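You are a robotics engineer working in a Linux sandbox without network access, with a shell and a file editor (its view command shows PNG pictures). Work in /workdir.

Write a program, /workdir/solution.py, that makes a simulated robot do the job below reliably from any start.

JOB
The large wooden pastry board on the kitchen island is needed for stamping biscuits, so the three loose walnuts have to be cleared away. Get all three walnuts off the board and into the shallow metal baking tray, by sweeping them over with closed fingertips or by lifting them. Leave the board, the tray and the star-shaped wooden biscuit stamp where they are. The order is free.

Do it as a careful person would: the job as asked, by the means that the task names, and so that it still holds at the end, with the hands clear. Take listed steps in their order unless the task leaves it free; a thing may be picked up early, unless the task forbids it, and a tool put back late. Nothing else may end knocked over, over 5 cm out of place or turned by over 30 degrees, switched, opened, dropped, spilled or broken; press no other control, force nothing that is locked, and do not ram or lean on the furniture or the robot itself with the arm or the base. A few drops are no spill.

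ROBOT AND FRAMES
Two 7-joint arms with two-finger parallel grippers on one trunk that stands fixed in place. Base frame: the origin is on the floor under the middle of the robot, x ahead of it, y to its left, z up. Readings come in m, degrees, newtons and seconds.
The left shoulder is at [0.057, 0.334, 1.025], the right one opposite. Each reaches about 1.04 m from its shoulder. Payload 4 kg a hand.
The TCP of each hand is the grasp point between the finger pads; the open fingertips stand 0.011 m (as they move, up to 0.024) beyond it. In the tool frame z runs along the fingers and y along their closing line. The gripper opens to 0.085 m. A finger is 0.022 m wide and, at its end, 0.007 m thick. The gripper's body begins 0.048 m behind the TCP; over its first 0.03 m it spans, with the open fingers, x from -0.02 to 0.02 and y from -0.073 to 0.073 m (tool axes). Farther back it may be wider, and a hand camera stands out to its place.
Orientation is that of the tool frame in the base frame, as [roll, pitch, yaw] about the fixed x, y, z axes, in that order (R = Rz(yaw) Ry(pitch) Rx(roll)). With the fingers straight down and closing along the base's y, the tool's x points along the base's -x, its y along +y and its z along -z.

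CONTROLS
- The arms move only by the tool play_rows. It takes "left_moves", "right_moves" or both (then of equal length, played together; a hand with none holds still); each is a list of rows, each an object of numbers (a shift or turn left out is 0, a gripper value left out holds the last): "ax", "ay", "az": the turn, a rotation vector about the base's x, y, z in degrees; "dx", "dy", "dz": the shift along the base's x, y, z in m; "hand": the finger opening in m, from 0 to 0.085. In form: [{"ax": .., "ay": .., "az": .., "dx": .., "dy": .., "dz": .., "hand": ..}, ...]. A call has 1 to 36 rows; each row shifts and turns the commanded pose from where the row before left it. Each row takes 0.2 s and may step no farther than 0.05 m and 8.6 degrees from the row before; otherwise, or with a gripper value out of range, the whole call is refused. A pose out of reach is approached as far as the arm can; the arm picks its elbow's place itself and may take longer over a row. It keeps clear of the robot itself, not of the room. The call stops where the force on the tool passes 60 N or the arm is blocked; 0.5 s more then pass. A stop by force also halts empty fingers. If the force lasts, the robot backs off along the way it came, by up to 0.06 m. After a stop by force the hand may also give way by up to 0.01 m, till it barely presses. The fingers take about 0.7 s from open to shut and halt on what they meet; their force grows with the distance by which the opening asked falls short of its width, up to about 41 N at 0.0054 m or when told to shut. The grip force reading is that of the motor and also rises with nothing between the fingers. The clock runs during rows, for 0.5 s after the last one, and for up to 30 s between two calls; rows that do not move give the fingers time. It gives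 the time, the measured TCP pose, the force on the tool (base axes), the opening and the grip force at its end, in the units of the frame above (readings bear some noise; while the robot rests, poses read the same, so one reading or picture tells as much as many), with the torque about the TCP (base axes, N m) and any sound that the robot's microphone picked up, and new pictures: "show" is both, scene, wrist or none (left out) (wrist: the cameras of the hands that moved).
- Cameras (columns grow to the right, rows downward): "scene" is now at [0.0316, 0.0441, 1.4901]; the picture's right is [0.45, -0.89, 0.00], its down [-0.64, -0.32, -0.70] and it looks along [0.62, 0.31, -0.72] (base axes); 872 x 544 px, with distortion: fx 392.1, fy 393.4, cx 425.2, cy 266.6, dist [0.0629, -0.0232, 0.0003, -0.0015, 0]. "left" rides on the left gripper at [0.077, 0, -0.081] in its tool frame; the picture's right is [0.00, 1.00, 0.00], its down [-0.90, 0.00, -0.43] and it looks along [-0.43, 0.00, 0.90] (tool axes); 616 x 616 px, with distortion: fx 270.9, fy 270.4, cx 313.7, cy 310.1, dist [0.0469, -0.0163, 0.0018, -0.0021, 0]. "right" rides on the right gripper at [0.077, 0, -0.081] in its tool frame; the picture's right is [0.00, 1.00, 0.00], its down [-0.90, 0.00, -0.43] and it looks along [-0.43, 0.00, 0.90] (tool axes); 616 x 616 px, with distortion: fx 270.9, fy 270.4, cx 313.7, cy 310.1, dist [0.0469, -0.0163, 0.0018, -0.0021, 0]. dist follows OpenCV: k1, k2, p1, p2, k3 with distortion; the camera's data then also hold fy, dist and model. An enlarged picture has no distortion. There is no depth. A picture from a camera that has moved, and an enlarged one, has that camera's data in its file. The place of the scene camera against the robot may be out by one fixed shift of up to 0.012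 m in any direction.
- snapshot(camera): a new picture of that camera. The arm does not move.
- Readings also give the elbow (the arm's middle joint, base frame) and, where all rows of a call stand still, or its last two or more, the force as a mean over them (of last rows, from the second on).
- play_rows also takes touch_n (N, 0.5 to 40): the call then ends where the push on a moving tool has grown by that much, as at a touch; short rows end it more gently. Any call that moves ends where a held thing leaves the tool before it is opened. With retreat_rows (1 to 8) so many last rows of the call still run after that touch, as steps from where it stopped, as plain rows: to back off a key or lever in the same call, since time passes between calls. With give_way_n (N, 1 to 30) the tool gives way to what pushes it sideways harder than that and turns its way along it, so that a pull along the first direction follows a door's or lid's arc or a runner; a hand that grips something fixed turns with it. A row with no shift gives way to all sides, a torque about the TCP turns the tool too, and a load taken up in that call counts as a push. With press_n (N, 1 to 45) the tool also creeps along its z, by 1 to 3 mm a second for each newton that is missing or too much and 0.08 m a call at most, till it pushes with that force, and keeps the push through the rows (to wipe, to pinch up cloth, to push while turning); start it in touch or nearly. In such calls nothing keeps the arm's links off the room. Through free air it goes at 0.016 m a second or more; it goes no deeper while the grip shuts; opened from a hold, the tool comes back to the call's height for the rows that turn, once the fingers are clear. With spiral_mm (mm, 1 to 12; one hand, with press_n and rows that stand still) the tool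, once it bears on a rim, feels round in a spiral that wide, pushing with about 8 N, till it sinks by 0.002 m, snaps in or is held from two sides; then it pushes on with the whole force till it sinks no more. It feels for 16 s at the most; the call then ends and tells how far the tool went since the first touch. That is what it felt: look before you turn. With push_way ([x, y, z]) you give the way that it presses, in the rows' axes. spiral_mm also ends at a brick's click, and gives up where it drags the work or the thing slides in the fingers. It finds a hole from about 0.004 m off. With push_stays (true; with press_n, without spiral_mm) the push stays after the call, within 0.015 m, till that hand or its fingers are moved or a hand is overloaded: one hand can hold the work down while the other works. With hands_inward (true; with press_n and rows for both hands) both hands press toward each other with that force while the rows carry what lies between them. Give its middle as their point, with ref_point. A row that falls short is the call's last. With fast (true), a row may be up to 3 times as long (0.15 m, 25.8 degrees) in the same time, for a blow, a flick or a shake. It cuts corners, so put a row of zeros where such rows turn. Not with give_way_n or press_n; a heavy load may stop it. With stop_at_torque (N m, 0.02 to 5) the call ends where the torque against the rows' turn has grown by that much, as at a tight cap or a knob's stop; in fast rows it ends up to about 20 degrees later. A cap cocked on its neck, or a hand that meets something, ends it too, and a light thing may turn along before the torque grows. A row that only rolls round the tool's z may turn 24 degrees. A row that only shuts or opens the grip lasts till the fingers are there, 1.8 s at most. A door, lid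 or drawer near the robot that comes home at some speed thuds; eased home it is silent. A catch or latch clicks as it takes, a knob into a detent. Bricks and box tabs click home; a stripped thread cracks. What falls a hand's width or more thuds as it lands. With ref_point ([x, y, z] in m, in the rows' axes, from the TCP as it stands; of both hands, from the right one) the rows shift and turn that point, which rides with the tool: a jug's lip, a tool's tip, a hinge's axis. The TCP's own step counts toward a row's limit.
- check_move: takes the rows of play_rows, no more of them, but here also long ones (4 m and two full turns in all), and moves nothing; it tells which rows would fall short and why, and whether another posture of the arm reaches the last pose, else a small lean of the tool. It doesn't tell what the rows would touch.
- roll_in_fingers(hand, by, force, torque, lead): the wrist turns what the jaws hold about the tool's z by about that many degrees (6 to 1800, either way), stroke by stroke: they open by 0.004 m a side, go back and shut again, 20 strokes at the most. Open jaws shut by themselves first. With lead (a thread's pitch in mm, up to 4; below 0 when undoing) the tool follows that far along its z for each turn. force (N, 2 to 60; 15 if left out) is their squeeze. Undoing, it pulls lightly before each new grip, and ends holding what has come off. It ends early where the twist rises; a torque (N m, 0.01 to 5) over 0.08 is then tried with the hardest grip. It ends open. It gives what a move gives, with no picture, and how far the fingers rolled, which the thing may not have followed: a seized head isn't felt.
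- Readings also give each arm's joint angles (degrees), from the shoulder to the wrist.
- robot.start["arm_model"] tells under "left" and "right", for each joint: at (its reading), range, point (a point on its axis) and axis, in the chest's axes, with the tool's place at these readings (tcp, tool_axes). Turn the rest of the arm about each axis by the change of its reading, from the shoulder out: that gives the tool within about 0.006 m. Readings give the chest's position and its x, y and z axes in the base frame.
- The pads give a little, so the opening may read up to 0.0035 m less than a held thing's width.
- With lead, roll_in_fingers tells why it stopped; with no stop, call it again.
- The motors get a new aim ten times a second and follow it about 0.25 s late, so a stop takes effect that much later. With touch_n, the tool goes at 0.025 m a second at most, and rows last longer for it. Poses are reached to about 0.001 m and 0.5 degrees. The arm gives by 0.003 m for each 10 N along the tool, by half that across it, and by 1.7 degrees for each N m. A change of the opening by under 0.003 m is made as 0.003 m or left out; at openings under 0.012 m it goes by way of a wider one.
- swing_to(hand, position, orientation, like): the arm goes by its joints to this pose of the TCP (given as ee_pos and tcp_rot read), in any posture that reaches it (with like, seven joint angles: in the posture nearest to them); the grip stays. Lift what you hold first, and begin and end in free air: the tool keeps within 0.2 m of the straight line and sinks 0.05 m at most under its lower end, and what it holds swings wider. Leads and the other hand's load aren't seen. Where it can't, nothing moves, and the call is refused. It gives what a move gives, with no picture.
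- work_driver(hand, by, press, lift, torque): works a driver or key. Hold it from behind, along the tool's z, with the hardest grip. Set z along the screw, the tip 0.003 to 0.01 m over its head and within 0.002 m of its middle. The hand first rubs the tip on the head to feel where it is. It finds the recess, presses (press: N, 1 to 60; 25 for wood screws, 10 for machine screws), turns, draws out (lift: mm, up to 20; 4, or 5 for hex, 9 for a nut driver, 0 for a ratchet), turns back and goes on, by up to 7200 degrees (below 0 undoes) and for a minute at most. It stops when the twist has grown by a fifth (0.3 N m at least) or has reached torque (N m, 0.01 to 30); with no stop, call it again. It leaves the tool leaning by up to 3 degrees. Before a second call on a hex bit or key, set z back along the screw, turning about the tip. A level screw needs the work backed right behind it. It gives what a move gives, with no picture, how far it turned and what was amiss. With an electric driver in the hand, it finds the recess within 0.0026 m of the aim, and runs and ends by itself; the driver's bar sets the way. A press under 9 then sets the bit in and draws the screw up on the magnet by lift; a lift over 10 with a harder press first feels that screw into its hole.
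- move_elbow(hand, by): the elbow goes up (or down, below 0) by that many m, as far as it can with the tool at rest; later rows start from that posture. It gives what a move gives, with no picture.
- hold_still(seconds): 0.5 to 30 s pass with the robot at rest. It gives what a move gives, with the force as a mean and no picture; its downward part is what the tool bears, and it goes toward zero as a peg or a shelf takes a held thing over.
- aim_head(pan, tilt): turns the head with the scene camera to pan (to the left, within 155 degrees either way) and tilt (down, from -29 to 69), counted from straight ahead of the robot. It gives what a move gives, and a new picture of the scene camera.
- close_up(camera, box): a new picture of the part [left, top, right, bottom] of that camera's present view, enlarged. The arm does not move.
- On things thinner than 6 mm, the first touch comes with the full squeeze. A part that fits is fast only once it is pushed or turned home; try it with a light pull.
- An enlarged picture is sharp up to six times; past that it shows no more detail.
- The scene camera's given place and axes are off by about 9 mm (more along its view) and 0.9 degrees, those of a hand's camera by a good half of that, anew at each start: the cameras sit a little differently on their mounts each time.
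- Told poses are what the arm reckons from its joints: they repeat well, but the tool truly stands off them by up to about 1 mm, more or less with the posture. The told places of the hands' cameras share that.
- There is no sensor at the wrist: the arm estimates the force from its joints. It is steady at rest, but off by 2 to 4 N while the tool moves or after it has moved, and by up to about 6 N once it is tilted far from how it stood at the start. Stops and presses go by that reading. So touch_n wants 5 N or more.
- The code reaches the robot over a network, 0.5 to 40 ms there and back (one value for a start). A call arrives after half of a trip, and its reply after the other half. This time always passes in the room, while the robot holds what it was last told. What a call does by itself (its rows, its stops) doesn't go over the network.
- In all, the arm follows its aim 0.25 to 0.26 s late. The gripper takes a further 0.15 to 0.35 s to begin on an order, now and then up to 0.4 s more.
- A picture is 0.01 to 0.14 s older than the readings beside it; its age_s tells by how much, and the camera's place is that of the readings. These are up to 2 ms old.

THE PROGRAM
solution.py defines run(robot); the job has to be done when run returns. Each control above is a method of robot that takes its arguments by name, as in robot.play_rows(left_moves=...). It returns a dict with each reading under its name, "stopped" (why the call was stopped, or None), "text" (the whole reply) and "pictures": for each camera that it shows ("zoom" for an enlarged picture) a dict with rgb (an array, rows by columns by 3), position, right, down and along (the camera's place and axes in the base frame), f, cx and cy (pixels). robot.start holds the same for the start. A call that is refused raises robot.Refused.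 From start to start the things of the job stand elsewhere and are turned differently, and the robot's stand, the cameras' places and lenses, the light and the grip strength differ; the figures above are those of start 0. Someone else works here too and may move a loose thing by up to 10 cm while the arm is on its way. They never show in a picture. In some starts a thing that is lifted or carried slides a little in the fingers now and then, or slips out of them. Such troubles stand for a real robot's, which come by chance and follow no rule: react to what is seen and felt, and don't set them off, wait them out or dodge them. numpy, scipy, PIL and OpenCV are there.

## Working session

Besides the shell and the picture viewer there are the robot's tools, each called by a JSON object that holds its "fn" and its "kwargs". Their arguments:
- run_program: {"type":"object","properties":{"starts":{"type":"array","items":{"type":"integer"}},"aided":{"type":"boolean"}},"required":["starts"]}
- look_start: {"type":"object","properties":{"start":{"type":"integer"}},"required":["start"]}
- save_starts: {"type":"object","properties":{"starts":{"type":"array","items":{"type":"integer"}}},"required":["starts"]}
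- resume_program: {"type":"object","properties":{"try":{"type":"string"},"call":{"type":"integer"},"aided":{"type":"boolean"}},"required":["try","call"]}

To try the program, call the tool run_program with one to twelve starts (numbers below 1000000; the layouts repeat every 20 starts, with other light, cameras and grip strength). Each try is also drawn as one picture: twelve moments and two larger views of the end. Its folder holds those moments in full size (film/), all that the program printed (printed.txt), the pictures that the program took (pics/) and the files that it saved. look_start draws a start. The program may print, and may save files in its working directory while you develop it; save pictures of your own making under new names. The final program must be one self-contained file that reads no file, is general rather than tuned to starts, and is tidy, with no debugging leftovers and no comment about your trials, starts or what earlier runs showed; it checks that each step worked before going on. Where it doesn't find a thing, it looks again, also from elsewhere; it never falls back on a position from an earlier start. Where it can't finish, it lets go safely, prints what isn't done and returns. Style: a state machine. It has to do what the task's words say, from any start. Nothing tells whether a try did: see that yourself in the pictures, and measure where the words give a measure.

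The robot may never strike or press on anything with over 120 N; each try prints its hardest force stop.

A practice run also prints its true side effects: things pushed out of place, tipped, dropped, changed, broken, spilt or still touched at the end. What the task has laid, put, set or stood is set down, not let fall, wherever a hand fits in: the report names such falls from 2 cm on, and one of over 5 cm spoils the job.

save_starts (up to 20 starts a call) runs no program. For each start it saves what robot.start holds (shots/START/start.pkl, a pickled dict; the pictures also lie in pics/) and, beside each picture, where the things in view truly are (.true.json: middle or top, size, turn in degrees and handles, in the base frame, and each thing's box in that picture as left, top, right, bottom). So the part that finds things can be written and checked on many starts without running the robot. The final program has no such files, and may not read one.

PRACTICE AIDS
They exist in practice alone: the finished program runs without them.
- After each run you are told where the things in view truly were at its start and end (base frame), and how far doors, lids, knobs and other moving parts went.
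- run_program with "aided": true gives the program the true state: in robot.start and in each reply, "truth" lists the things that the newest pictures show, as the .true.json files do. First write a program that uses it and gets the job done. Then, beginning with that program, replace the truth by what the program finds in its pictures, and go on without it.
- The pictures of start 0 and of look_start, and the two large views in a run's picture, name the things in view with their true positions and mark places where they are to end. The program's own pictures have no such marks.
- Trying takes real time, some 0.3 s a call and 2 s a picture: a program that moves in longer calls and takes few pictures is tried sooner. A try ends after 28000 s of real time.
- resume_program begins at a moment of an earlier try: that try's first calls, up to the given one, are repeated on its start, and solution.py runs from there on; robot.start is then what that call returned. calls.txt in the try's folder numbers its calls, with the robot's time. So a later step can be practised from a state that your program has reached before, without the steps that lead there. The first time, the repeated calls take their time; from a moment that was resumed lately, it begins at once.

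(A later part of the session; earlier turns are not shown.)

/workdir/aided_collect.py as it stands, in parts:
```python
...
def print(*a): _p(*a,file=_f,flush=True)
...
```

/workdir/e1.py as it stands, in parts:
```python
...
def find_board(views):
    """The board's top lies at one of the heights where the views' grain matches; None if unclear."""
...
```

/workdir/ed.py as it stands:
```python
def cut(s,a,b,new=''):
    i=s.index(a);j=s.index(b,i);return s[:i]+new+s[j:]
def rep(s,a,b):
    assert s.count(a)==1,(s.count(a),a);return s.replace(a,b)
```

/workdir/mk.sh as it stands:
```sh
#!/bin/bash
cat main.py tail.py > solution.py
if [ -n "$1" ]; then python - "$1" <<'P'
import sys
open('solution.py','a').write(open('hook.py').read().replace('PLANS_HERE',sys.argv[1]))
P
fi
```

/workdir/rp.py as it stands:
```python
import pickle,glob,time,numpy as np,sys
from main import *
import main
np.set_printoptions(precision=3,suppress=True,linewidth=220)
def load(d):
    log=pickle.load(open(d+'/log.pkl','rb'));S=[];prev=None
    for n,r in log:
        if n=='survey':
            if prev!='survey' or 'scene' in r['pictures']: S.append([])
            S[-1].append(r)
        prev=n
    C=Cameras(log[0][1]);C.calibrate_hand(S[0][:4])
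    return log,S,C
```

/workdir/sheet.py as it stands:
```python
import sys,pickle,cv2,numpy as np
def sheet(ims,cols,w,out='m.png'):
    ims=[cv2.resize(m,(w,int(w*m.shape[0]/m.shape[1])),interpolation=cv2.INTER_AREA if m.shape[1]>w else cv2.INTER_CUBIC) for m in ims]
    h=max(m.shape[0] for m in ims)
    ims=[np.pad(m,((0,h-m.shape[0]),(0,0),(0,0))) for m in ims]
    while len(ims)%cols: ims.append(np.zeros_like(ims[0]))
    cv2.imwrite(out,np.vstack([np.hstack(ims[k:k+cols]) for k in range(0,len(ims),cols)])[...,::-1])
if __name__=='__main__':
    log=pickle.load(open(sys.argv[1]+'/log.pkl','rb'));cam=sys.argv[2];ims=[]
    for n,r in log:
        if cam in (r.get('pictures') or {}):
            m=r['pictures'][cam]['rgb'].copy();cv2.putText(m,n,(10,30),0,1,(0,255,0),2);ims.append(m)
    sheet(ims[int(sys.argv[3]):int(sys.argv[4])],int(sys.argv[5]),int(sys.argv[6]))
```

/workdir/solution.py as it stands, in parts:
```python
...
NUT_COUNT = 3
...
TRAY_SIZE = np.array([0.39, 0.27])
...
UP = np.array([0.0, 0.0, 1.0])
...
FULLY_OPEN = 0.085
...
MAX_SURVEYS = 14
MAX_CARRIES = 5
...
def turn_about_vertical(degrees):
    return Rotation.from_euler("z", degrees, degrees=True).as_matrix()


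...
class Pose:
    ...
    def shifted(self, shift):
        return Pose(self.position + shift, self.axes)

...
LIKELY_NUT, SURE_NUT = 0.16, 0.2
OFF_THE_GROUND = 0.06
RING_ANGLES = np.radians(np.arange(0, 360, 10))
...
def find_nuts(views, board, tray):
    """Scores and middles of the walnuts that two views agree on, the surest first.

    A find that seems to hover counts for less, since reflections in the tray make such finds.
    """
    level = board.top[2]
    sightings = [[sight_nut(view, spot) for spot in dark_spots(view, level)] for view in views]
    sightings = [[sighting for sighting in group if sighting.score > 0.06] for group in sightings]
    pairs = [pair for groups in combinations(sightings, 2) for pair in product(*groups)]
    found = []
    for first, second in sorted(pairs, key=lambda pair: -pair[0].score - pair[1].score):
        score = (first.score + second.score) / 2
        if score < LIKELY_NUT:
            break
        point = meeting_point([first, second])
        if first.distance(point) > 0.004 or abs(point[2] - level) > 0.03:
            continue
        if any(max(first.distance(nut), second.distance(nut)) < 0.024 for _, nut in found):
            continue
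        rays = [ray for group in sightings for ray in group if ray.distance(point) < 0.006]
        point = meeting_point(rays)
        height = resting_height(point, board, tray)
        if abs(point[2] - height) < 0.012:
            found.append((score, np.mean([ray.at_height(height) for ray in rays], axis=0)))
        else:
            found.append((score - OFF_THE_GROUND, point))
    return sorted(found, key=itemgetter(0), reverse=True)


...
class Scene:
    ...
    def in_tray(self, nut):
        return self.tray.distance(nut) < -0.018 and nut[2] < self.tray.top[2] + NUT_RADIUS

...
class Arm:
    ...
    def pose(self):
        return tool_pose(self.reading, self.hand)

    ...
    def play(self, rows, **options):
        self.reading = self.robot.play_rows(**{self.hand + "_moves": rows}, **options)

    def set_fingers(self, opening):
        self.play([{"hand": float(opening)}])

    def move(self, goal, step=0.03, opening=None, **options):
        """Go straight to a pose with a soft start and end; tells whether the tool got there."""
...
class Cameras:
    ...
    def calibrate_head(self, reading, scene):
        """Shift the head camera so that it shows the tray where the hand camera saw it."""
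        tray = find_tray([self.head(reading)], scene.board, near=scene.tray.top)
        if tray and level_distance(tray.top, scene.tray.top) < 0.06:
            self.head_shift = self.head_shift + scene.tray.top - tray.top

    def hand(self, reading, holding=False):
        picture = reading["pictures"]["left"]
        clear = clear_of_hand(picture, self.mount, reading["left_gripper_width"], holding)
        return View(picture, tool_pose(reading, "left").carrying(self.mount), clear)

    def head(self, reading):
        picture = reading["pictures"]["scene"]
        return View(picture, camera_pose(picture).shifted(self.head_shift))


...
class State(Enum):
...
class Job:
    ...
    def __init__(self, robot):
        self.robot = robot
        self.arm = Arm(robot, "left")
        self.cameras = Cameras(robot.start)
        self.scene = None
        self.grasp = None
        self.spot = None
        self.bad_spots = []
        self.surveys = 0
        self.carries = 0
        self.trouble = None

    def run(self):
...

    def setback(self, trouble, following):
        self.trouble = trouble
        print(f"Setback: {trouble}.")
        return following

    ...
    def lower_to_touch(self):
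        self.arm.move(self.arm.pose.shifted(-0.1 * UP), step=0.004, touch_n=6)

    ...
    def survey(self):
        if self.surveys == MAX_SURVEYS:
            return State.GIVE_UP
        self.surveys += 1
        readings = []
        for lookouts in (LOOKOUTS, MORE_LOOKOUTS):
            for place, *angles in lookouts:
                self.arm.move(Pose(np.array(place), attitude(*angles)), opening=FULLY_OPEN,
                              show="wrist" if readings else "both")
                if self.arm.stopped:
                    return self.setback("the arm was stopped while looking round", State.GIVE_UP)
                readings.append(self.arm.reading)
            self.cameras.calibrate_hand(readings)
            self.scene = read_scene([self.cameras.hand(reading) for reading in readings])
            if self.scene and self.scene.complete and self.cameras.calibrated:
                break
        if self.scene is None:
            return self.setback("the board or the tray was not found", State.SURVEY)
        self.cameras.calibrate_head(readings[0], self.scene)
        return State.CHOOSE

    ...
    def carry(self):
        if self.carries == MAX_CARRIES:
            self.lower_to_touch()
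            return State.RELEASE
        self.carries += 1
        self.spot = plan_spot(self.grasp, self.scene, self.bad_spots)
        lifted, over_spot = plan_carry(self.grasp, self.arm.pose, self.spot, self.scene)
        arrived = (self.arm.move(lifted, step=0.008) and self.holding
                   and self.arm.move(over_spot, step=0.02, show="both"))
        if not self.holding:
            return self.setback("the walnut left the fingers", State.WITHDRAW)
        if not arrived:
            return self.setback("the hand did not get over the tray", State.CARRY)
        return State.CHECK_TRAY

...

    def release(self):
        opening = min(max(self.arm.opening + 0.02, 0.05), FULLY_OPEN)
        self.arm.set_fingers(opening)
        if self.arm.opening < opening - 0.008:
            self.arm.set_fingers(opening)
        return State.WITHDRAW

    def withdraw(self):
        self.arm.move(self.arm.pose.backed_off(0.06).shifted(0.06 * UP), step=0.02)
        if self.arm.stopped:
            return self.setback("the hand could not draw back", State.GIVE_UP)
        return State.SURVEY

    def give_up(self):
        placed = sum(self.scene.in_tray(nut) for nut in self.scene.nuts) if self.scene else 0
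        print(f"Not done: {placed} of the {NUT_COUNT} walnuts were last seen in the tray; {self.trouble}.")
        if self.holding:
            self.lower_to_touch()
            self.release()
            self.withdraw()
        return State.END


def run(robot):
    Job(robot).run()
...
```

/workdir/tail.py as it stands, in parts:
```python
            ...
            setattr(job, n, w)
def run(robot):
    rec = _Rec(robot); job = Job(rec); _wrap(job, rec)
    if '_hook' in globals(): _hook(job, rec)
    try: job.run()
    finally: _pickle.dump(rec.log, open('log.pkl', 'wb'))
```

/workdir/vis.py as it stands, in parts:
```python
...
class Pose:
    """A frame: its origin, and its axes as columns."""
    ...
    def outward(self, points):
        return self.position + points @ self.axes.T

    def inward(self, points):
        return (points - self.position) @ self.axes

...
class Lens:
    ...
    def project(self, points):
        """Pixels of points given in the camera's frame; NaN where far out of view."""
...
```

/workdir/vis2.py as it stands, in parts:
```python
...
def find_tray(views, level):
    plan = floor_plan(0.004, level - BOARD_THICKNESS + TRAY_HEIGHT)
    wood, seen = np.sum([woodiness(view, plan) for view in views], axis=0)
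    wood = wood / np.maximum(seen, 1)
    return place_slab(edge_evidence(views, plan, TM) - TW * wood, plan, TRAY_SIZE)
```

View /workdir/m.png

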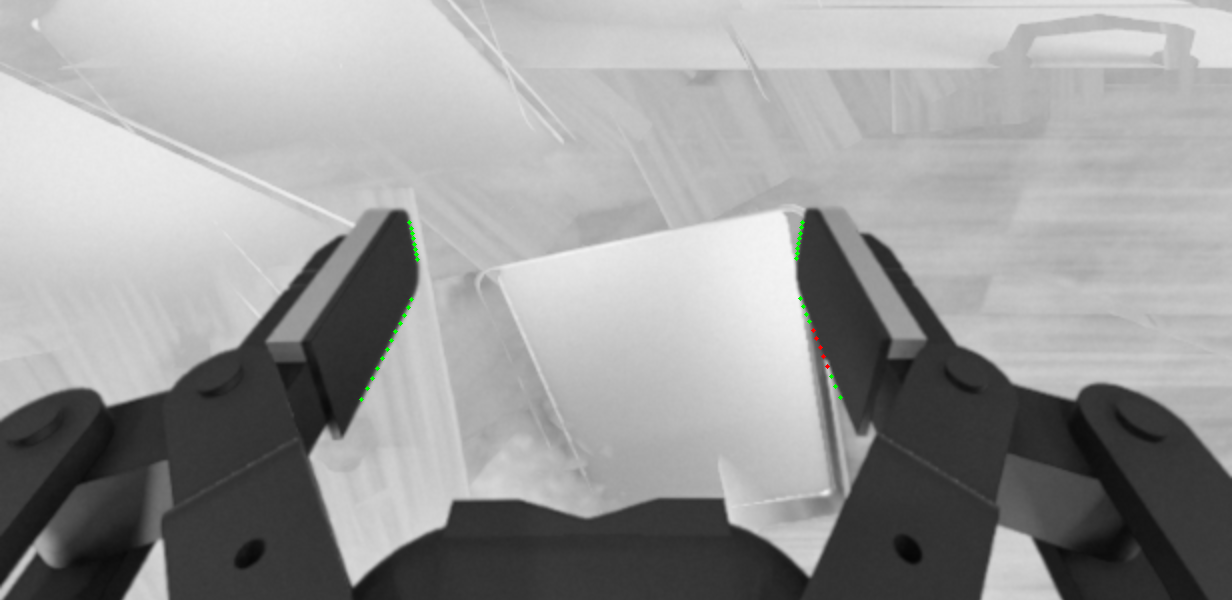

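```bash
cd /workdir && cat > e4.py <<'E'
from ed import *
s=open('main.py').read()
s=rep(s,'''    A find that seems to hover counts for less, since reflections in the tray make such finds.
''','''    A find that hovers over what lies under it counts for less.
''')
s=s.replace('OFF_THE_GROUND','HOVER_PENALTY')
s=rep(s,'''        self.trouble = None
''','')
s=rep(s,'''    def setback(self, trouble, following):
        self.trouble = trouble
''','''    @staticmethod
    def setback(trouble, following):
''')
s=rep(s,'''        if self.surveys == MAX_SURVEYS:
            return State.GIVE_UP
''','''        if self.surveys == MAX_SURVEYS:
            return self.setback("the attempts have run out", State.GIVE_UP)
''')
s=rep(s,'''            self.lower_to_touch()
            return State.RELEASE
''','''            self.lower_to_touch()
            return self.setback("the walnut had to be put down short of its place", State.RELEASE)
''')
s=cut(s,'    def release(self):','    def withdraw(self):','''    def release(self):
        opening = min(max(self.arm.opening + 0.02, 0.05), FULLY_OPEN)
        for _ in range(3):
            self.arm.set_fingers(opening)
            if self.arm.opening > opening - 0.008:
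                break
        if self.holding:
            return self.setback("the fingers did not open", State.GIVE_UP)
        return State.WITHDRAW

''')
s=cut(s,'    def give_up(self):','def run(robot):','''    def give_up(self):
        placed = sum(self.scene.in_tray(nut) for nut in self.scene.nuts) if self.scene else 0
        print(f"Not done: {NUT_COUNT - placed} of the {NUT_COUNT} walnuts were not seen in the tray.")
        if self.holding:
            self.lower_to_touch()
            if self.release() is State.WITHDRAW:
                self.withdraw()
        return State.END


''')
open('main.py','w').write(s)
E
python e4.py && python -m pyflakes main.py 2>&1 | head; awk 'length>120' main.py; grep -nE "open\(|pickle|truth|TODO|debug|start [0-9]|trial" main.py; sed -n '/^class Job/,$p' main.py
cat > hook2.py <<'E'


def _hook(job, rec):
    carry = job.carry
    n = [0]
    def carry2():
        n[0] += 1
        if n[0] == 1:
            job.arm.move(job.arm.pose.shifted(0.015 * UP)); job.carries = MAX_CARRIES
        if n[0] == 3:
            job.arm.move(job.arm.pose.shifted(0.015 * UP)); job.arm.play([{'dx': 0.2}])
        return carry()
    job.carry = carry2
E
cat main.py tail.py hook2.py > solution.py
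```

```text
python3.13: No module named pyflakes
class Job:
    """Each state is the method of its name; it does one step, checks it and returns the next state."""

    def __init__(self, robot):
        self.robot = robot
        self.arm = Arm(robot, "left")
        self.cameras = Cameras(robot.start)
        self.scene = None
        self.grasp = None
        self.spot = None
        self.bad_spots = []
        self.surveys = 0
        self.carries = 0

    def run(self):
        state = State.PREPARE
        while state is not State.END:
            try:
                state = getattr(self, state.name.lower())()
            except self.robot.Refused as refusal:
                following = State.END if state is State.GIVE_UP else State.GIVE_UP
                state = self.setback(f"a move was refused ({refusal})", following)

    @staticmethod
    def setback(trouble, following):
        print(f"Setback: {trouble}.")
        return following

    @property
    def holding(self):
        reading = self.arm.reading
        return NUT_WIDTHS[0] < self.arm.opening < NUT_WIDTHS[1] and reading["left_finger_force"] > 5

    def lower_to_touch(self):
        self.arm.move(self.arm.pose.shifted(-0.1 * UP), step=0.004, touch_n=6)

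    def prepare(self):
        right = Arm(self.robot, "right")
        if not right.move(Pose(RIGHT_HAND_PARK, right.pose.axes)) and right.stopped:
            return self.setback("the right arm could not get out of the way", State.GIVE_UP)
        if not any(self.arm.swing(Pose(np.array(place), attitude(*angles))) for place, *angles in LOOKOUTS):
            return self.setback("the left arm could not get over the island", State.GIVE_UP)
        self.arm.reading = self.robot.aim_head(pan=3, tilt=42)
        return State.SURVEY

    def survey(self):
        if self.surveys == MAX_SURVEYS:
            return self.setback("the attempts have run out", State.GIVE_UP)
        self.surveys += 1
        readings = []
        for lookouts in (LOOKOUTS, MORE_LOOKOUTS):
            for place, *angles in lookouts:
                self.arm.move(Pose(np.array(place), attitude(*angles)), opening=FULLY_OPEN,
                              show="wrist" if readings else "both")
                if self.arm.stopped:
                    return self.setback("the arm was stopped while looking round", State.GIVE_UP)
                readings.append(self.arm.reading)
            self.cameras.calibrate_hand(readings)
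            self.scene = read_scene([self.cameras.hand(reading) for reading in readings])
            if self.scene and self.scene.complete and self.cameras.calibrated:
                break
        if self.scene is None:
            return self.setback("the board or the tray was not found", State.SURVEY)
        self.cameras.calibrate_head(readings[0], self.scene)
        return State.CHOOSE

    def choose(self):
        scene = self.scene
        loose = [nut for nut in scene.nuts if not scene.in_tray(nut)]
        if not loose and len(scene.nuts) == NUT_COUNT:
            print("Done: all three walnuts lie in the tray.")
            return State.END
        if not loose:
            return self.setback("a walnut was not found", State.SURVEY)
        grasps = [grasp for grasp in (plan_grasp(nut, scene) for nut in loose) if grasp]
        if not grasps:
            return self.setback("a walnut lies where the fingers can't get round it", State.SURVEY)
        self.grasp = min(grasps, key=lambda grasp: level_distance(grasp.nut, scene.tray.top) + 0.02 * grasp.cost)
        self.carries, self.bad_spots = 0, []
        return State.APPROACH

    def aim_at_nut(self, tolerance):
        """Correct the grasp by the newest picture; tells whether that shows the walnut where it is expected."""
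        grasp = self.grasp
        sighting = sight_nut(self.cameras.hand(self.arm.reading), grasp.nut)
        shift = sighting.at_height(grasp.nut[2]) - grasp.nut
        if sighting.outline < 0.08 or np.linalg.norm(shift) > tolerance:
            return False
        grasp.nut += shift
        grasp.pose = grasp.pose.shifted(shift)
        return True

    def approach(self):
        standoff = self.grasp.pose.backed_off(STANDOFF)
        self.arm.move(standoff.shifted(0.04 * UP).backed_off(0.03), opening=self.grasp.opening)
        if self.arm.stopped or not self.arm.move(standoff, show="wrist"):
            return self.setback("the hand did not get over the walnut", State.WITHDRAW)
        if not self.aim_at_nut(tolerance=0.014):
            return self.setback("the walnut is not where it was seen", State.WITHDRAW)
        return State.REACH

    def reach(self):
        self.arm.move(self.grasp.pose, step=0.01, touch_n=7, show="wrist")
        if not self.arm.is_at(self.grasp.pose):
            return self.setback("the fingers did not get down round the walnut", State.WITHDRAW)
        if not self.aim_at_nut(tolerance=0.008):
            return self.setback("the walnut is not between the fingers", State.WITHDRAW)
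        return State.GRIP

    def grip(self):
        self.arm.set_fingers(0.0)
        if not self.holding:
            return self.setback("the fingers did not close on the walnut", State.RELEASE)
        return State.CARRY

    def carry(self):
        if self.carries == MAX_CARRIES:
            self.lower_to_touch()
            return self.setback("the walnut had to be put down short of its place", State.RELEASE)
        self.carries += 1
        self.spot = plan_spot(self.grasp, self.scene, self.bad_spots)
        lifted, over_spot = plan_carry(self.grasp, self.arm.pose, self.spot, self.scene)
        arrived = (self.arm.move(lifted, step=0.008) and self.holding
                   and self.arm.move(over_spot, step=0.02, show="both"))
        if not self.holding:
            return self.setback("the walnut left the fingers", State.WITHDRAW)
        if not arrived:
            return self.setback("the hand did not get over the tray", State.CARRY)
        return State.CHECK_TRAY

    def check_tray(self):
        scene = self.scene
        views = [self.cameras.hand(self.arm.reading, holding=True), self.cameras.head(self.arm.reading)]
        tray = find_tray(views, scene.board, near=scene.tray.top)
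        if tray is None:
            return self.setback("the tray was not found under the hand", State.CARRY)
        shift = tray.top - scene.tray.top
        if np.linalg.norm(shift) < 0.02 and tray.distance(self.spot) < -0.045:
            return State.SET_DOWN
        scene.nuts = [nut + shift if scene.in_tray(nut) else nut for nut in scene.nuts]
        scene.tray = tray
        return self.setback("the tray is not where it was seen", State.CARRY)

    def set_down(self):
        resting = self.grasp.holding_at(self.spot)
        if self.arm.move(resting.shifted(0.012 * UP), step=0.004, touch_n=9) and self.holding:
            self.arm.move(resting.shifted(-0.016 * UP), step=0.003, touch_n=5)
        if not self.holding:
            return self.setback("the walnut left the fingers", State.WITHDRAW)
        if not self.arm.stopped or self.arm.pose.position[2] > resting.position[2] + 0.017:
            self.bad_spots.append(self.spot)
            return self.setback("the walnut did not meet the floor of the tray", State.CARRY)
        return State.RELEASE

    def release(self):
        opening = min(max(self.arm.opening + 0.02, 0.05), FULLY_OPEN)
        for _ in range(3):
            self.arm.set_fingers(opening)
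            if self.arm.opening > opening - 0.008:
                break
        if self.holding:
            return self.setback("the fingers did not open", State.GIVE_UP)
        return State.WITHDRAW

    def withdraw(self):
        self.arm.move(self.arm.pose.backed_off(0.06).shifted(0.06 * UP), step=0.02)
        if self.arm.stopped:
            return self.setback("the hand could not draw back", State.GIVE_UP)
        return State.SURVEY

    def give_up(self):
        placed = sum(self.scene.in_tray(nut) for nut in self.scene.nuts) if self.scene else 0
        print(f"Not done: {NUT_COUNT - placed} of the {NUT_COUNT} walnuts were not seen in the tray.")
        if self.holding:
            self.lower_to_touch()
            if self.release() is State.WITHDRAW:
                self.withdraw()
        return State.END


def run(robot):
    Job(robot).run()
```

{"fn": "run_program", "kwargs": {"starts": [508], "aided": true}}

```text
start 508: the program crashed; ended at 41 s after 13 calls; force stops 0; side effects: walnut is still touched; picture: runs/011_start508/film.png
truly, at the start (base frame, m): walnut middle [0.532, -0.065, 0.979], turned -90.0 degrees; baking tray middle [0.667, 0.265, 0.944], turned 162.0 degrees; walnut middle [0.662, -0.085, 0.978], turned -90.0 degrees; walnut middle [0.572, -0.175, 0.978], turned -90.0 degrees; pastry board middle [0.682, -0.235, 0.949], turned -90.0 degrees
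truly, at the end (base frame, m): walnut middle [0.532, -0.065, 0.979], turned -90.0 degrees; baking tray middle [0.667, 0.265, 0.944], turned 162.0 degrees; walnut middle [0.663, -0.086, 0.978], turned -89.0 degrees; walnut middle [0.572, -0.175, 0.978], turned -90.0 degrees; pastry board middle [0.682, -0.235, 0.949], turned -90.0 degrees; star biscuit stamp middle [0.742, -0.288, 0.988], turned -90.0 degrees; island upper right drawer middle [0.684, -0.038, 0.681], slid to 0.0 (shut 0.0, open 0.44); sugar pot middle [0.339, -0.57, 1.139], turned -85.0 degrees
truly, parts that move: island upper right drawer slides from 0 (shut) to 440 (open) mm: 0 at the start, 0 to 0 on the way, 0 at the end
Setback: the walnut had to be put down short of its place.
Traceback (most recent call last):
  File "solution.py", line 927, in run
    try: job.run()
         ~~~~~~~^^
  File "solution.py", line 732, in run
    state = getattr(self, state.name.lower())()
  File "solution.py", line 940, in carry2
    return carry()
  File "solution.py", line 921, in w
    if n == 'carry': print('      spot', job.spot.round(3), file=rec.f)
                                         ^^^^^^^^^^^^^^
AttributeError: 'NoneType' object has no attribute 'round'
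```

```bash
cd /workdir && sed -i "s/if n == 'carry': print/if n == 'carry' and job.spot is not None: print/" tail.py && cat main.py tail.py hook2.py > solution.py && python - <<'E'
import ast,re
s=open('/workdir/main.py').read();t=ast.parse(s)
names=[n.name for n in ast.walk(t) if isinstance(n,(ast.FunctionDef,ast.ClassDef))]
names+=[x.id for n in t.body if isinstance(n,ast.Assign) for g in n.targets for x in ast.walk(g) if isinstance(x,ast.Name)]
names+=[(a.asname or a.name) for n in t.body if isinstance(n,(ast.Import,ast.ImportFrom)) for a in n.names]
print('used once:',[n for n in names if len(re.findall(r'\b'+n+r'\b',s,re.I))<2])
E
```

```text
used once: []
```

{"fn": "run_program", "kwargs": {"starts": [508], "aided": true}}

```text
start 508: the program ran to its end; ended at 125 s after 42 calls; force stops 0; side effects: none; picture: runs/012_start508/film.png
truly, at the start (base frame, m): walnut middle [0.532, -0.065, 0.979], turned -90.0 degrees; baking tray middle [0.667, 0.265, 0.944], turned 162.0 degrees; walnut middle [0.662, -0.085, 0.978], turned -90.0 degrees; walnut middle [0.572, -0.175, 0.978], turned -90.0 degrees; pastry board middle [0.682, -0.235, 0.949], turned -90.0 degrees
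truly, at the end (base frame, m): walnut middle [0.532, -0.065, 0.979], turned -89.0 degrees; baking tray middle [0.667, 0.265, 0.944], turned 162.0 degrees; walnut middle [0.664, 0.268, 0.954], turned -58.0 degrees; walnut middle [0.572, -0.175, 0.978], turned -90.0 degrees; pastry board middle [0.682, -0.235, 0.949], turned -90.0 degrees; sugar pot middle [0.339, -0.57, 1.139], turned -85.0 degrees; star biscuit stamp middle [0.742, -0.288, 0.988], turned -90.0 degrees
truly, parts that move: island upper right drawer slides from 0 (shut) to 440 (open) mm: 0 at the start, 0 to 0 on the way, 0 at the end; island upper left drawer slides from 0 (shut) to 440 (open) mm: 0 at the start, 0 to 0 on the way, 0 at the end
Setback: the walnut had to be put down short of its place.
Setback: a move was refused (row 1 steps farther than a row can; nothing moved).
Not done: 2 of the 3 walnuts were not seen in the tray.
```

```bash
cd /workdir && cp main.py solution.py && python -c "import solution" && tail -5 solution.py && md5sum solution.py
```

```text
        return State.END


def run(robot):
    Job(robot).run()
eec2e8f11bcdf5c791556f0a57c9c0b9  solution.py
```

{"fn": "run_program", "kwargs": {"starts": [1000,2041,30082,4123,51164,6205,712246,8287,90328,1369]}}

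```text
start 1000: the program ran to its end; ended at 151 s after 49 calls; force stops 0; side effects: none; picture: runs/013_start1000/film.png
truly, at the start (base frame, m): walnut middle [0.575, 0.034, 0.979], turned -90.0 degrees; baking tray middle [0.68, 0.259, 0.944], turned 0.0 degrees; walnut middle [0.705, 0.014, 0.978], turned -90.0 degrees; walnut middle [0.615, -0.076, 0.978], turned -90.0 degrees; pastry board middle [0.725, -0.136, 0.949], turned -90.0 degrees
truly, at the end (base frame, m): walnut middle [0.721, 0.189, 0.955], turned -70.0 degrees; baking tray middle [0.68, 0.259, 0.944], turned 0.0 degrees; walnut middle [0.68, 0.26, 0.954], turned -70.0 degrees; walnut middle [0.758, 0.28, 0.954], turned -55.0 degrees; sugar pot middle [0.339, -0.62, 1.139], turned -85.0 degrees; pastry board middle [0.725, -0.136, 0.949], turned -90.0 degrees; star biscuit stamp middle [0.785, -0.189, 0.988], turned -90.0 degrees
truly, parts that move: island upper right drawer slides from 0 (shut) to 440 (open) mm: 0 at the start, 0 to 0 on the way, 0 at the end; island upper left drawer slides from 0 (shut) to 440 (open) mm: 0 at the start, 0 to 0 on the way, 0 at the end
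Done: all three walnuts lie in the tray.

start 2041: the program ran to its end; ended at 156 s after 49 calls; force stops 0; side effects: none; picture: runs/013_start2041/film.png
truly, at the start (base frame, m): walnut middle [0.627, -0.115, 0.979], turned -90.0 degrees; baking tray middle [0.694, 0.211, 0.944], turned 120.0 degrees; walnut middle [0.757, -0.135, 0.978], turned -90.0 degrees; walnut middle [0.667, -0.225, 0.978], turned -90.0 degrees
truly, at the end (base frame, m): walnut middle [0.691, 0.211, 0.955], turned -61.0 degrees; baking tray middle [0.694, 0.211, 0.944], turned 119.0 degrees; walnut middle [0.756, 0.162, 0.954], turned -66.0 degrees; walnut middle [0.734, 0.281, 0.954], turned -50.0 degrees; sugar pot middle [0.339, -0.62, 1.139], turned -85.0 degrees
truly, parts that move: island upper right drawer slides from 0 (shut) to 440 (open) mm: 0 at the start, 0 to 0 on the way, 0 at the end; island upper left drawer slides from 0 (shut) to 440 (open) mm: 0 at the start, 0 to 0 on the way, 0 at the end
Done: all three walnuts lie in the tray.

start 30082: the program ran to its end; ended at 154 s after 49 calls; force stops 0; side effects: none; picture: runs/013_start30082/film.png
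truly, at the start (base frame, m): walnut middle [0.625, 0.01, 0.979], turned -90.0 degrees; baking tray middle [0.73, 0.235, 0.944], turned 0.0 degrees; walnut middle [0.755, -0.01, 0.978], turned -90.0 degrees; walnut middle [0.665, -0.1, 0.978], turned -90.0 degrees; sugar pot middle [0.389, -0.57, 1.139], turned -85.0 degrees; glass trivet middle [0.389, -0.57, 1.191], turned -80.0 degrees
truly, at the end (base frame, m): walnut middle [0.728, 0.236, 0.955], turned -68.0 degrees; baking tray middle [0.73, 0.235, 0.944], turned 0.0 degrees; walnut middle [0.789, 0.185, 0.954], turned -74.0 degrees; walnut middle [0.798, 0.276, 0.954], turned -57.0 degrees; sugar pot middle [0.389, -0.57, 1.139], turned -85.0 degrees; pastry board middle [0.775, -0.16, 0.949], turned -90.0 degrees
truly, parts that move: island upper right drawer slides from 0 (shut) to 440 (open) mm: 0 at the start, 0 to 0 on the way, 0 at the end; island upper left drawer slides from 0 (shut) to 440 (open) mm: 0 at the start, 0 to 0 on the way, 0 at the end
Done: all three walnuts lie in the tray.

start 4123: the program ran to its end; ended at 152 s after 49 calls; force stops 0; side effects: none; picture: runs/013_start4123/film.png
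truly, at the start (base frame, m): walnut middle [0.575, 0.082, 0.979], turned -90.0 degrees; baking tray middle [0.64, 0.335, 0.944], turned -3.0 degrees; walnut middle [0.705, 0.062, 0.978], turned -90.0 degrees; walnut middle [0.615, -0.028, 0.978], turned -90.0 degrees; pastry board middle [0.725, -0.088, 0.949], turned -90.0 degrees
truly, at the end (base frame, m): walnut middle [0.639, 0.336, 0.955], turned -58.0 degrees; baking tray middle [0.64, 0.335, 0.944], turned -3.0 degrees; walnut middle [0.679, 0.262, 0.954], turned -67.0 degrees; walnut middle [0.718, 0.357, 0.954], turned -47.0 degrees; sugar pot middle [0.339, -0.57, 1.139], turned -85.0 degrees; pastry board middle [0.725, -0.088, 0.949], turned -90.0 degrees; star biscuit stamp middle [0.785, -0.141, 0.988], turned -90.0 degrees
truly, parts that move: island upper right drawer slides from 0 (shut) to 440 (open) mm: 0 at the start, 0 to 0 on the way, 0 at the end; island upper left drawer slides from 0 (shut) to 440 (open) mm: 0 at the start, 0 to 0 on the way, 0 at the end
Done: all three walnuts lie in the tray.

start 51164: the program ran to its end; ended at 153 s after 49 calls; force stops 0; side effects: none; picture: runs/013_start51164/film.png
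truly, at the start (base frame, m): walnut middle [0.575, 0.056, 0.979], turned -90.0 degrees; baking tray middle [0.669, 0.396, 0.944], turned 154.0 degrees; walnut middle [0.705, 0.036, 0.978], turned -90.0 degrees; walnut middle [0.615, -0.054, 0.978], turned -90.0 degrees; pastry board middle [0.725, -0.114, 0.949], turned -90.0 degrees
truly, at the end (base frame, m): walnut middle [0.671, 0.396, 0.955], turned -55.0 degrees; baking tray middle [0.669, 0.396, 0.944], turned 154.0 degrees; walnut middle [0.681, 0.316, 0.954], turned -67.0 degrees; walnut middle [0.75, 0.376, 0.954], turned -50.0 degrees; sugar pot middle [0.339, -0.62, 1.139], turned -85.0 degrees; pastry board middle [0.725, -0.114, 0.949], turned -90.0 degrees; star biscuit stamp middle [0.785, -0.167, 0.988], turned -90.0 degrees
truly, parts that move: island upper right drawer slides from 0 (shut) to 440 (open) mm: 0 at the start, 0 to 0 on the way, 0 at the end; island upper left drawer slides from 0 (shut) to 440 (open) mm: 0 at the start, 0 to 0 on the way, 0 at the end
Done: all three walnuts lie in the tray.

start 6205: the program ran to its end; ended at 157 s after 49 calls; force stops 0; side effects: none; picture: runs/013_start6205/film.png
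truly, at the start (base frame, m): walnut middle [0.625, 0.015, 0.979], turned -90.0 degrees; baking tray middle [0.713, 0.305, 0.944], turned -7.0 degrees; walnut middle [0.755, -0.005, 0.978], turned -90.0 degrees; walnut middle [0.665, -0.095, 0.978], turned -90.0 degrees
truly, at the end (base frame, m): walnut middle [0.709, 0.305, 0.955], turned -57.0 degrees; baking tray middle [0.713, 0.305, 0.944], turned -7.0 degrees; walnut middle [0.772, 0.354, 0.954], turned -62.0 degrees; walnut middle [0.78, 0.263, 0.954], turned -58.0 degrees; sugar pot middle [0.389, -0.57, 1.139], turned -85.0 degrees; pastry board middle [0.775, -0.155, 0.949], turned -90.0 degrees
truly, parts that move: island upper right drawer slides from 0 (shut) to 440 (open) mm: 0 at the start, 0 to 0 on the way, 0 at the end; island upper left drawer slides from 0 (shut) to 440 (open) mm: 0 at the start, 0 to 0 on the way, 0 at the end
Done: all three walnuts lie in the tray.

start 712246: the program ran to its end; ended at 152 s after 49 calls; force stops 0; side effects: none; picture: runs/013_start712246/film.png
truly, at the start (base frame, m): walnut middle [0.575, -0.015, 0.979], turned -90.0 degrees; baking tray middle [0.689, 0.31, 0.944], turned -14.0 degrees; walnut middle [0.705, -0.035, 0.978], turned -90.0 degrees; walnut middle [0.615, -0.125, 0.978], turned -90.0 degrees; pastry board middle [0.725, -0.185, 0.949], turned -90.0 degrees; star biscuit stamp middle [0.785, -0.238, 0.988], turned -90.0 degrees
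truly, at the end (base frame, m): walnut middle [0.69, 0.312, 0.955], turned -56.0 degrees; baking tray middle [0.689, 0.31, 0.944], turned -14.0 degrees; walnut middle [0.732, 0.242, 0.954], turned -67.0 degrees; walnut middle [0.77, 0.342, 0.954], turned -46.0 degrees; sugar pot middle [0.339, -0.62, 1.139], turned -85.0 degrees; pastry board middle [0.725, -0.185, 0.949], turned -90.0 degrees; star biscuit stamp middle [0.785, -0.238, 0.988], turned -90.0 degrees
truly, parts that move: island upper right drawer slides from 0 (shut) to 440 (open) mm: 0 at the start, 0 to 0 on the way, 0 at the end; island upper left drawer slides from 0 (shut) to 440 (open) mm: 0 at the start, 0 to 0 on the way, 0 at the end
Done: all three walnuts lie in the tray.

start 8287: the program ran to its end; ended at 150 s after 49 calls; force stops 0; side effects: none; picture: runs/013_start8287/film.png
truly, at the start (base frame, m): walnut middle [0.484, -0.065, 0.979], turned -90.0 degrees; baking tray middle [0.55, 0.228, 0.944], turned -1.0 degrees; walnut middle [0.614, -0.085, 0.978], turned -90.0 degrees; walnut middle [0.524, -0.175, 0.978], turned -90.0 degrees; pastry board middle [0.634, -0.235, 0.949], turned -90.0 degrees; star biscuit stamp middle [0.694, -0.288, 0.988], turned -90.0 degrees
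truly, at the end (base frame, m): walnut middle [0.55, 0.228, 0.955], turned -59.0 degrees; baking tray middle [0.55, 0.228, 0.944], turned -1.0 degrees; walnut middle [0.59, 0.159, 0.954], turned -67.0 degrees; walnut middle [0.63, 0.249, 0.954], turned -56.0 degrees; sugar pot middle [0.289, -0.57, 1.139], turned -85.0 degrees; pastry board middle [0.634, -0.235, 0.949], turned -90.0 degrees; star biscuit stamp middle [0.694, -0.288, 0.988], turned -90.0 degrees; biscuit barrel lid middle [0.531, -0.605, 1.28], turned -43.0 degrees; biscuit barrel middle [0.531, -0.605, 1.172], turned -145.0 degrees
truly, parts that move: island upper right drawer slides from 0 (shut) to 440 (open) mm: 0 at the start, 0 to 0 on the way, 0 at the end; island upper left drawer slides from 0 (shut) to 440 (open) mm: 0 at the start, 0 to 0 on the way, 0 at the end
Done: all three walnuts lie in the tray.

start 90328: the program ran to its end; ended at 154 s after 49 calls; force stops 0; side effects: none; picture: runs/013_start90328/film.png
truly, at the start (base frame, m): walnut middle [0.532, -0.065, 0.979], turned -90.0 degrees; baking tray middle [0.667, 0.265, 0.944], turned 162.0 degrees; walnut middle [0.662, -0.085, 0.978], turned -90.0 degrees; walnut middle [0.572, -0.175, 0.978], turned -90.0 degrees; pastry board middle [0.682, -0.235, 0.949], turned -90.0 degrees; star biscuit stamp middle [0.742, -0.288, 0.988], turned -90.0 degrees; biscuit barrel middle [0.581, -0.605, 1.172], turned -145.0 degrees; biscuit barrel lid middle [0.581, -0.605, 1.28], turned -43.0 degrees
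truly, at the end (base frame, m): walnut middle [0.746, 0.273, 0.955], turned -54.0 degrees; baking tray middle [0.667, 0.265, 0.944], turned 162.0 degrees; walnut middle [0.666, 0.264, 0.954], turned -62.0 degrees; walnut middle [0.707, 0.194, 0.954], turned -59.0 degrees; glass trivet middle [0.339, -0.57, 1.191], turned -80.0 degrees; sugar pot middle [0.339, -0.57, 1.139], turned -85.0 degrees; pastry board middle [0.682, -0.235, 0.949], turned -90.0 degrees; star biscuit stamp middle [0.742, -0.288, 0.988], turned -90.0 degrees
truly, parts that move: island upper right drawer slides from 0 (shut) to 440 (open) mm: 0 at the start, 0 to 0 on the way, 0 at the end; island upper left drawer slides from 0 (shut) to 440 (open) mm: 0 at the start, 0 to 0 on the way, 0 at the end
Done: all three walnuts lie in the tray.

start 1369: the program ran to its end; ended at 188 s after 65 calls; force stops 0; side effects: none; picture: runs/013_start1369/film.png
truly, at the start (base frame, m): walnut middle [0.45, -0.065, 0.979], turned -90.0 degrees; baking tray middle [0.555, 0.16, 0.944], turned 0.0 degrees; walnut middle [0.58, -0.085, 0.978], turned -90.0 degrees; walnut middle [0.49, -0.175, 0.978], turned -90.0 degrees; pastry board middle [0.6, -0.235, 0.949], turned -90.0 degrees; star biscuit stamp middle [0.66, -0.288, 0.988], turned -90.0 degrees; glass trivet middle [0.289, -0.57, 1.191], turned -80.0 degrees; sugar pot middle [0.289, -0.57, 1.139], turned -85.0 degrees
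truly, at the end (base frame, m): walnut middle [0.603, 0.198, 0.955], turned -58.0 degrees; baking tray middle [0.555, 0.16, 0.944], turned 0.0 degrees; walnut middle [0.614, 0.153, 0.954], turned -55.0 degrees; walnut middle [0.574, 0.217, 0.954], turned -54.0 degrees; sugar pot middle [0.289, -0.57, 1.139], turned -85.0 degrees; biscuit barrel lid middle [0.531, -0.605, 1.28], turned -43.0 degrees; biscuit barrel middle [0.531, -0.605, 1.172], turned -145.0 degrees; pastry board middle [0.6, -0.235, 0.949], turned -90.0 degrees
truly, parts that move: island upper right drawer slides from 0 (shut) to 440 (open) mm: 0 at the start, 0 to 0 on the way, 0 at the end
Setback: the tray is not where it was seen.
Setback: the tray is not where it was seen.
Setback: the tray is not where it was seen.
Setback: the tray is not where it was seen.
Setback: the walnut did not meet the floor of the tray.
Done: all three walnuts lie in the tray.
```

View /workdir/runs/013_start1369/film.png

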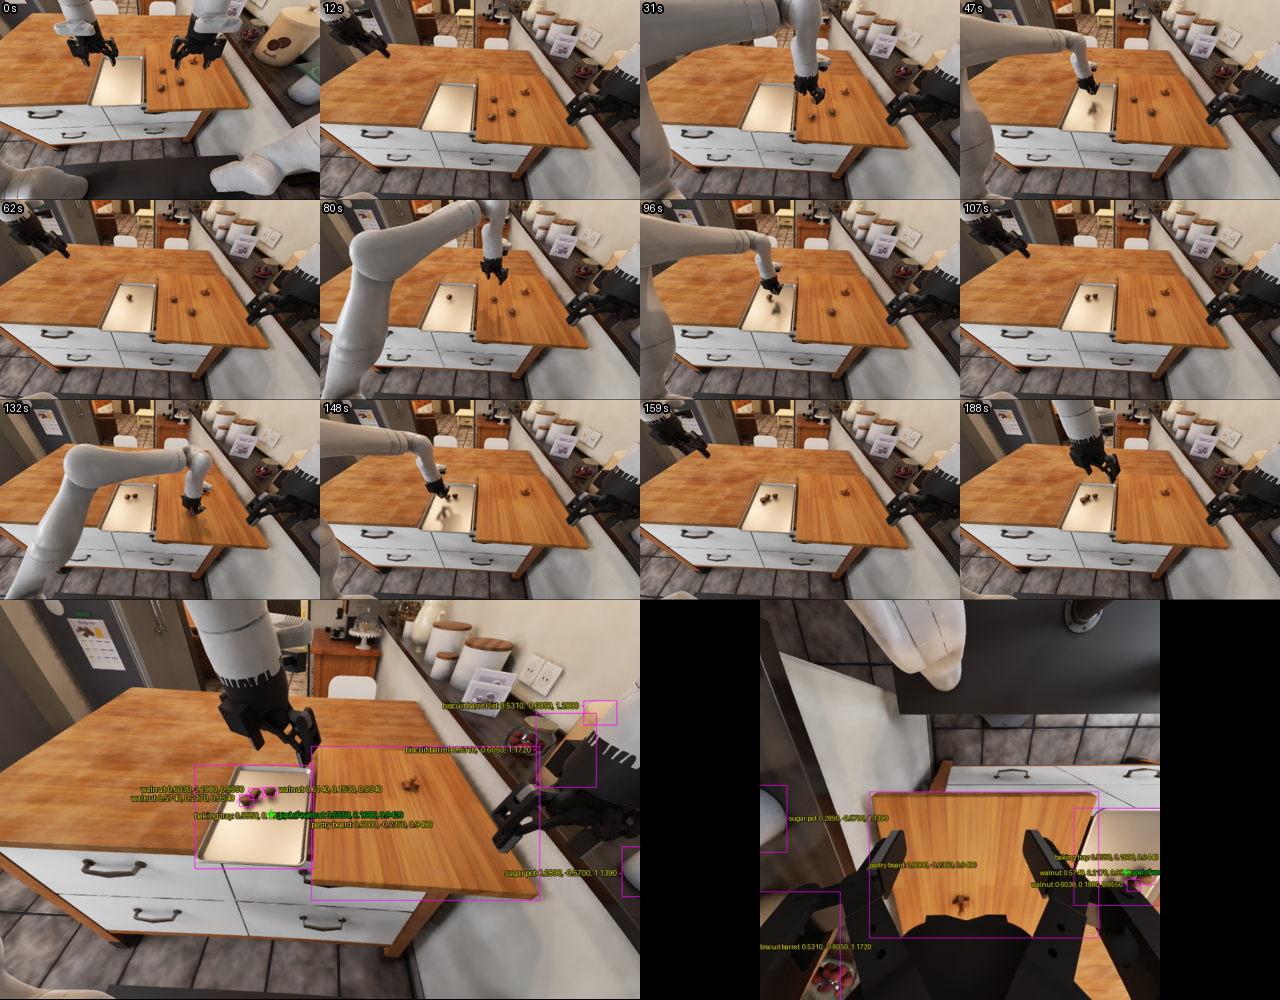

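```bash
cd /workdir && ls runs/013_start1369/pics | head -100 | tr '\n' ' '; cat runs/013_start1369/pics/$(ls runs/013_start1369/pics | grep json | sed -n 5p); ./mk.sh
```

```text
000_left.json 000_left.png 000_right.json 000_right.png 000_scene.json 000_scene.png 004_scene.json 004_scene.png 005_left.json 005_left.png 005_scene.json 005_scene.png 006_left.json 006_left.png 007_left.json 007_left.png 009_left.json 009_left.png 012_left.json 012_left.png 013_left.json 013_left.png 017_left.json 017_left.png 017_scene.json 017_scene.png 019_left.json 019_left.png 019_scene.json 019_scene.png 021_left.json 021_left.png 021_scene.json 021_scene.png 027_left.json 027_left.png 027_scene.json 027_scene.png 028_left.json 028_left.png 029_left.json 029_left.png 031_left.json 031_left.png 034_left.json 034_left.png 035_left.json 035_left.png 039_left.json 039_left.png 039_scene.json 039_scene.png 041_left.json 041_left.png 041_scene.json 041_scene.png 047_left.json 047_left.png 047_scene.json 047_scene.png 048_left.json 048_left.png 049_left.json 049_left.png 050_left.json 050_left.png 054_left.json 054_left.png 055_left.json 055_left.png 059_left.json 059_left.png 059_scene.json 059_scene.png 061_left.json 061_left.png 061_scene.json 061_scene.png 064_left.json 064_left.png 064_scene.json 064_scene.png 070_left.json 070_left.png 070_scene.json 070_scene.png 071_left.json 071_left.png 072_left.json 072_left.png 073_left.json 073_left.png 074_left.json 074_left.png 076_left.json 076_left.png 077_left.json 077_left.png 078_left.json 078_left.png {"position": [0.541, 0.4029, 1.3626], "right": [-0.1726, -0.985, 0.0038], "down": [-0.9818, 0.1724, 0.0806], "along": [-0.0801, 0.0103, -0.9967], "f": 270.9, "cx": 313.7, "cy": 310.1, "fy": 270.4, "dist": [0.0469, -0.0163, 0.0018, -0.0021,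 0], "model": "radial", "age_s": 0.049}
```

{"fn": "run_program", "kwargs": {"starts": [1369], "aided": true}}

```text
start 1369: the program ran to its end; ended at 152 s after 51 calls; force stops 0; side effects: none; picture: runs/014_start1369/film.png
truly, at the start (base frame, m): walnut middle [0.45, -0.065, 0.979], turned -90.0 degrees; baking tray middle [0.555, 0.16, 0.944], turned 0.0 degrees; walnut middle [0.58, -0.085, 0.978], turned -90.0 degrees; walnut middle [0.49, -0.175, 0.978], turned -90.0 degrees; pastry board middle [0.6, -0.235, 0.949], turned -90.0 degrees; star biscuit stamp middle [0.66, -0.288, 0.988], turned -90.0 degrees; glass trivet middle [0.289, -0.57, 1.191], turned -80.0 degrees; sugar pot middle [0.289, -0.57, 1.139], turned -85.0 degrees
truly, at the end (base frame, m): walnut middle [0.602, 0.188, 0.955], turned -61.0 degrees; baking tray middle [0.555, 0.16, 0.944], turned 0.0 degrees; walnut middle [0.556, 0.119, 0.954], turned -73.0 degrees; walnut middle [0.64, 0.109, 0.954], turned -62.0 degrees; sugar pot middle [0.289, -0.57, 1.139], turned -85.0 degrees; pastry board middle [0.6, -0.235, 0.949], turned -90.0 degrees; star biscuit stamp middle [0.66, -0.288, 0.988], turned -90.0 degrees; biscuit barrel lid middle [0.531, -0.605, 1.28], turned -43.0 degrees; biscuit barrel middle [0.531, -0.605, 1.172], turned -145.0 degrees
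truly, parts that move: island upper right drawer slides from 0 (shut) to 440 (open) mm: 0 at the start, 0 to 0 on the way, 0 at the end
Setback: the tray is not where it was seen.
Done: all three walnuts lie in the tray.
```

```bash
cd /workdir && grep -E "board \[|spot|^check" runs/014_start1369/trace.txt | cut -c1-120; cat > t1.py <<'E'
from rp import *
from sheet import sheet
log,S,C=load(sys.argv[1])
ob=main.place_block
last=[]
def pb(*a,**k):
    r=ob(*a,**k);last[:]=[r[0],a[0]];return r
main.place_block=pb
ims=[];k=-1;prev=None
def draw(v,rgb,t,col):
    c=np.array([[-1,-1],[1,-1],[1,1],[-1,1],[-1,-1]])*TRAY_SIZE/2
    P=np.concatenate([np.linspace(a,b,30) for a,b in zip(c[:-1],c[1:])])
    for p in v.lens.project(v.camera.inward(Pose(t.top,turn_about_vertical(t.yaw)).outward(np.c_[P,0*P[:,0]]))):
        if np.isfinite(p).all(): cv2.circle(rgb,tuple(np.round(p).astype(int).tolist()),2,col,-1)
for n,r in log:
    if n=='survey' and 'scene' in r['pictures']:
        k+=1;V=[C.hand(x) for x in S[k]];b=find_board(V);t=find_tray(V,b);sc=Scene(b,t,None,[],True);C.calibrate_head(r,sc);print('survey',t.top,t.yaw,'head',C.head_shift)
    if n=='carry' and 'scene' in (r.get('pictures') or {}):
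        vs=[C.hand(r,True),C.head(r)]
        for nm,v in (('hand',vs[:1]),('head',vs[1:]),('both',vs)):
            x=find_tray(v,b,near=t.top);print('  ',nm,x and (x.top,x.yaw),round(float(last[0]),2))
        if len(ims)<4:
            for v,cam in zip(vs,('left','scene')):
                m=r['pictures'][cam]['rgb'].copy();draw(v,m,t,(0,255,0));draw(v,m,x,(255,0,0));ims.append(m if cam=='left' else m[:,164:708])
sheet(ims,2,560)
E
python t1.py runs/014_start1369
```

```text
      board [ 0.598 -0.232  0.964] 0.0 tray [0.55  0.16  0.954] 0.0 stamp [ 0.658 -0.284  1.019] nuts [ 0.58  -0.084  0.
      spot [0.55  0.16  0.955]
check_tray
      spot [0.602 0.188 0.955]
check_tray
      board [ 0.598 -0.232  0.963] 0.0 tray [0.554 0.16  0.953] 0.0 stamp [ 0.658 -0.284  1.018] nuts [0.603 0.188 0.954
      spot [0.554 0.12  0.954]
check_tray
      board [ 0.598 -0.232  0.963] 0.0 tray [0.55  0.16  0.953] 0.0 stamp [ 0.658 -0.284  1.018] nuts [0.556 0.119 0.954
      spot [0.64  0.11  0.954]
check_tray
      board [ 0.598 -0.232  0.964] 0.0 tray [0.55  0.16  0.954] 0.0 stamp [ 0.658 -0.284  1.019] nuts [0.555 0.119 0.955
survey [0.55  0.16  0.954] 0.0 head [0. 0. 0.]
   hand None 0.15
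   head (array([0.602, 0.188, 0.954]), np.float64(0.0)) 0.31
   both (array([0.602, 0.188, 0.954]), np.float64(0.0)) 0.28
   hand (array([0.55 , 0.168, 0.954]), np.float64(178.5)) 0.21
   head (array([0.602, 0.188, 0.954]), np.float64(0.0)) 0.3
   both (array([0.602, 0.172, 0.954]), np.float64(0.0)) 0.24
survey [0.554 0.16  0.953] 0.0 head [-0.052 -0.028  0.   ]
   hand None 0.13
   head (array([0.554, 0.16 , 0.953]), np.float64(0.0)) 0.32
   both (array([0.554, 0.16 , 0.953]), np.float64(0.0)) 0.37
survey [0.55  0.16  0.953] 0.0 head [-0.056 -0.028  0.   ]
   hand (array([0.55 , 0.16 , 0.953]), np.float64(1.5)) 0.24
   head (array([0.55 , 0.16 , 0.953]), np.float64(0.0)) 0.31
   both (array([0.55 , 0.16 , 0.953]), np.float64(0.0)) 0.39
survey [0.55  0.16  0.954] 0.0 head [-0.056 -0.028  0.   ]
```

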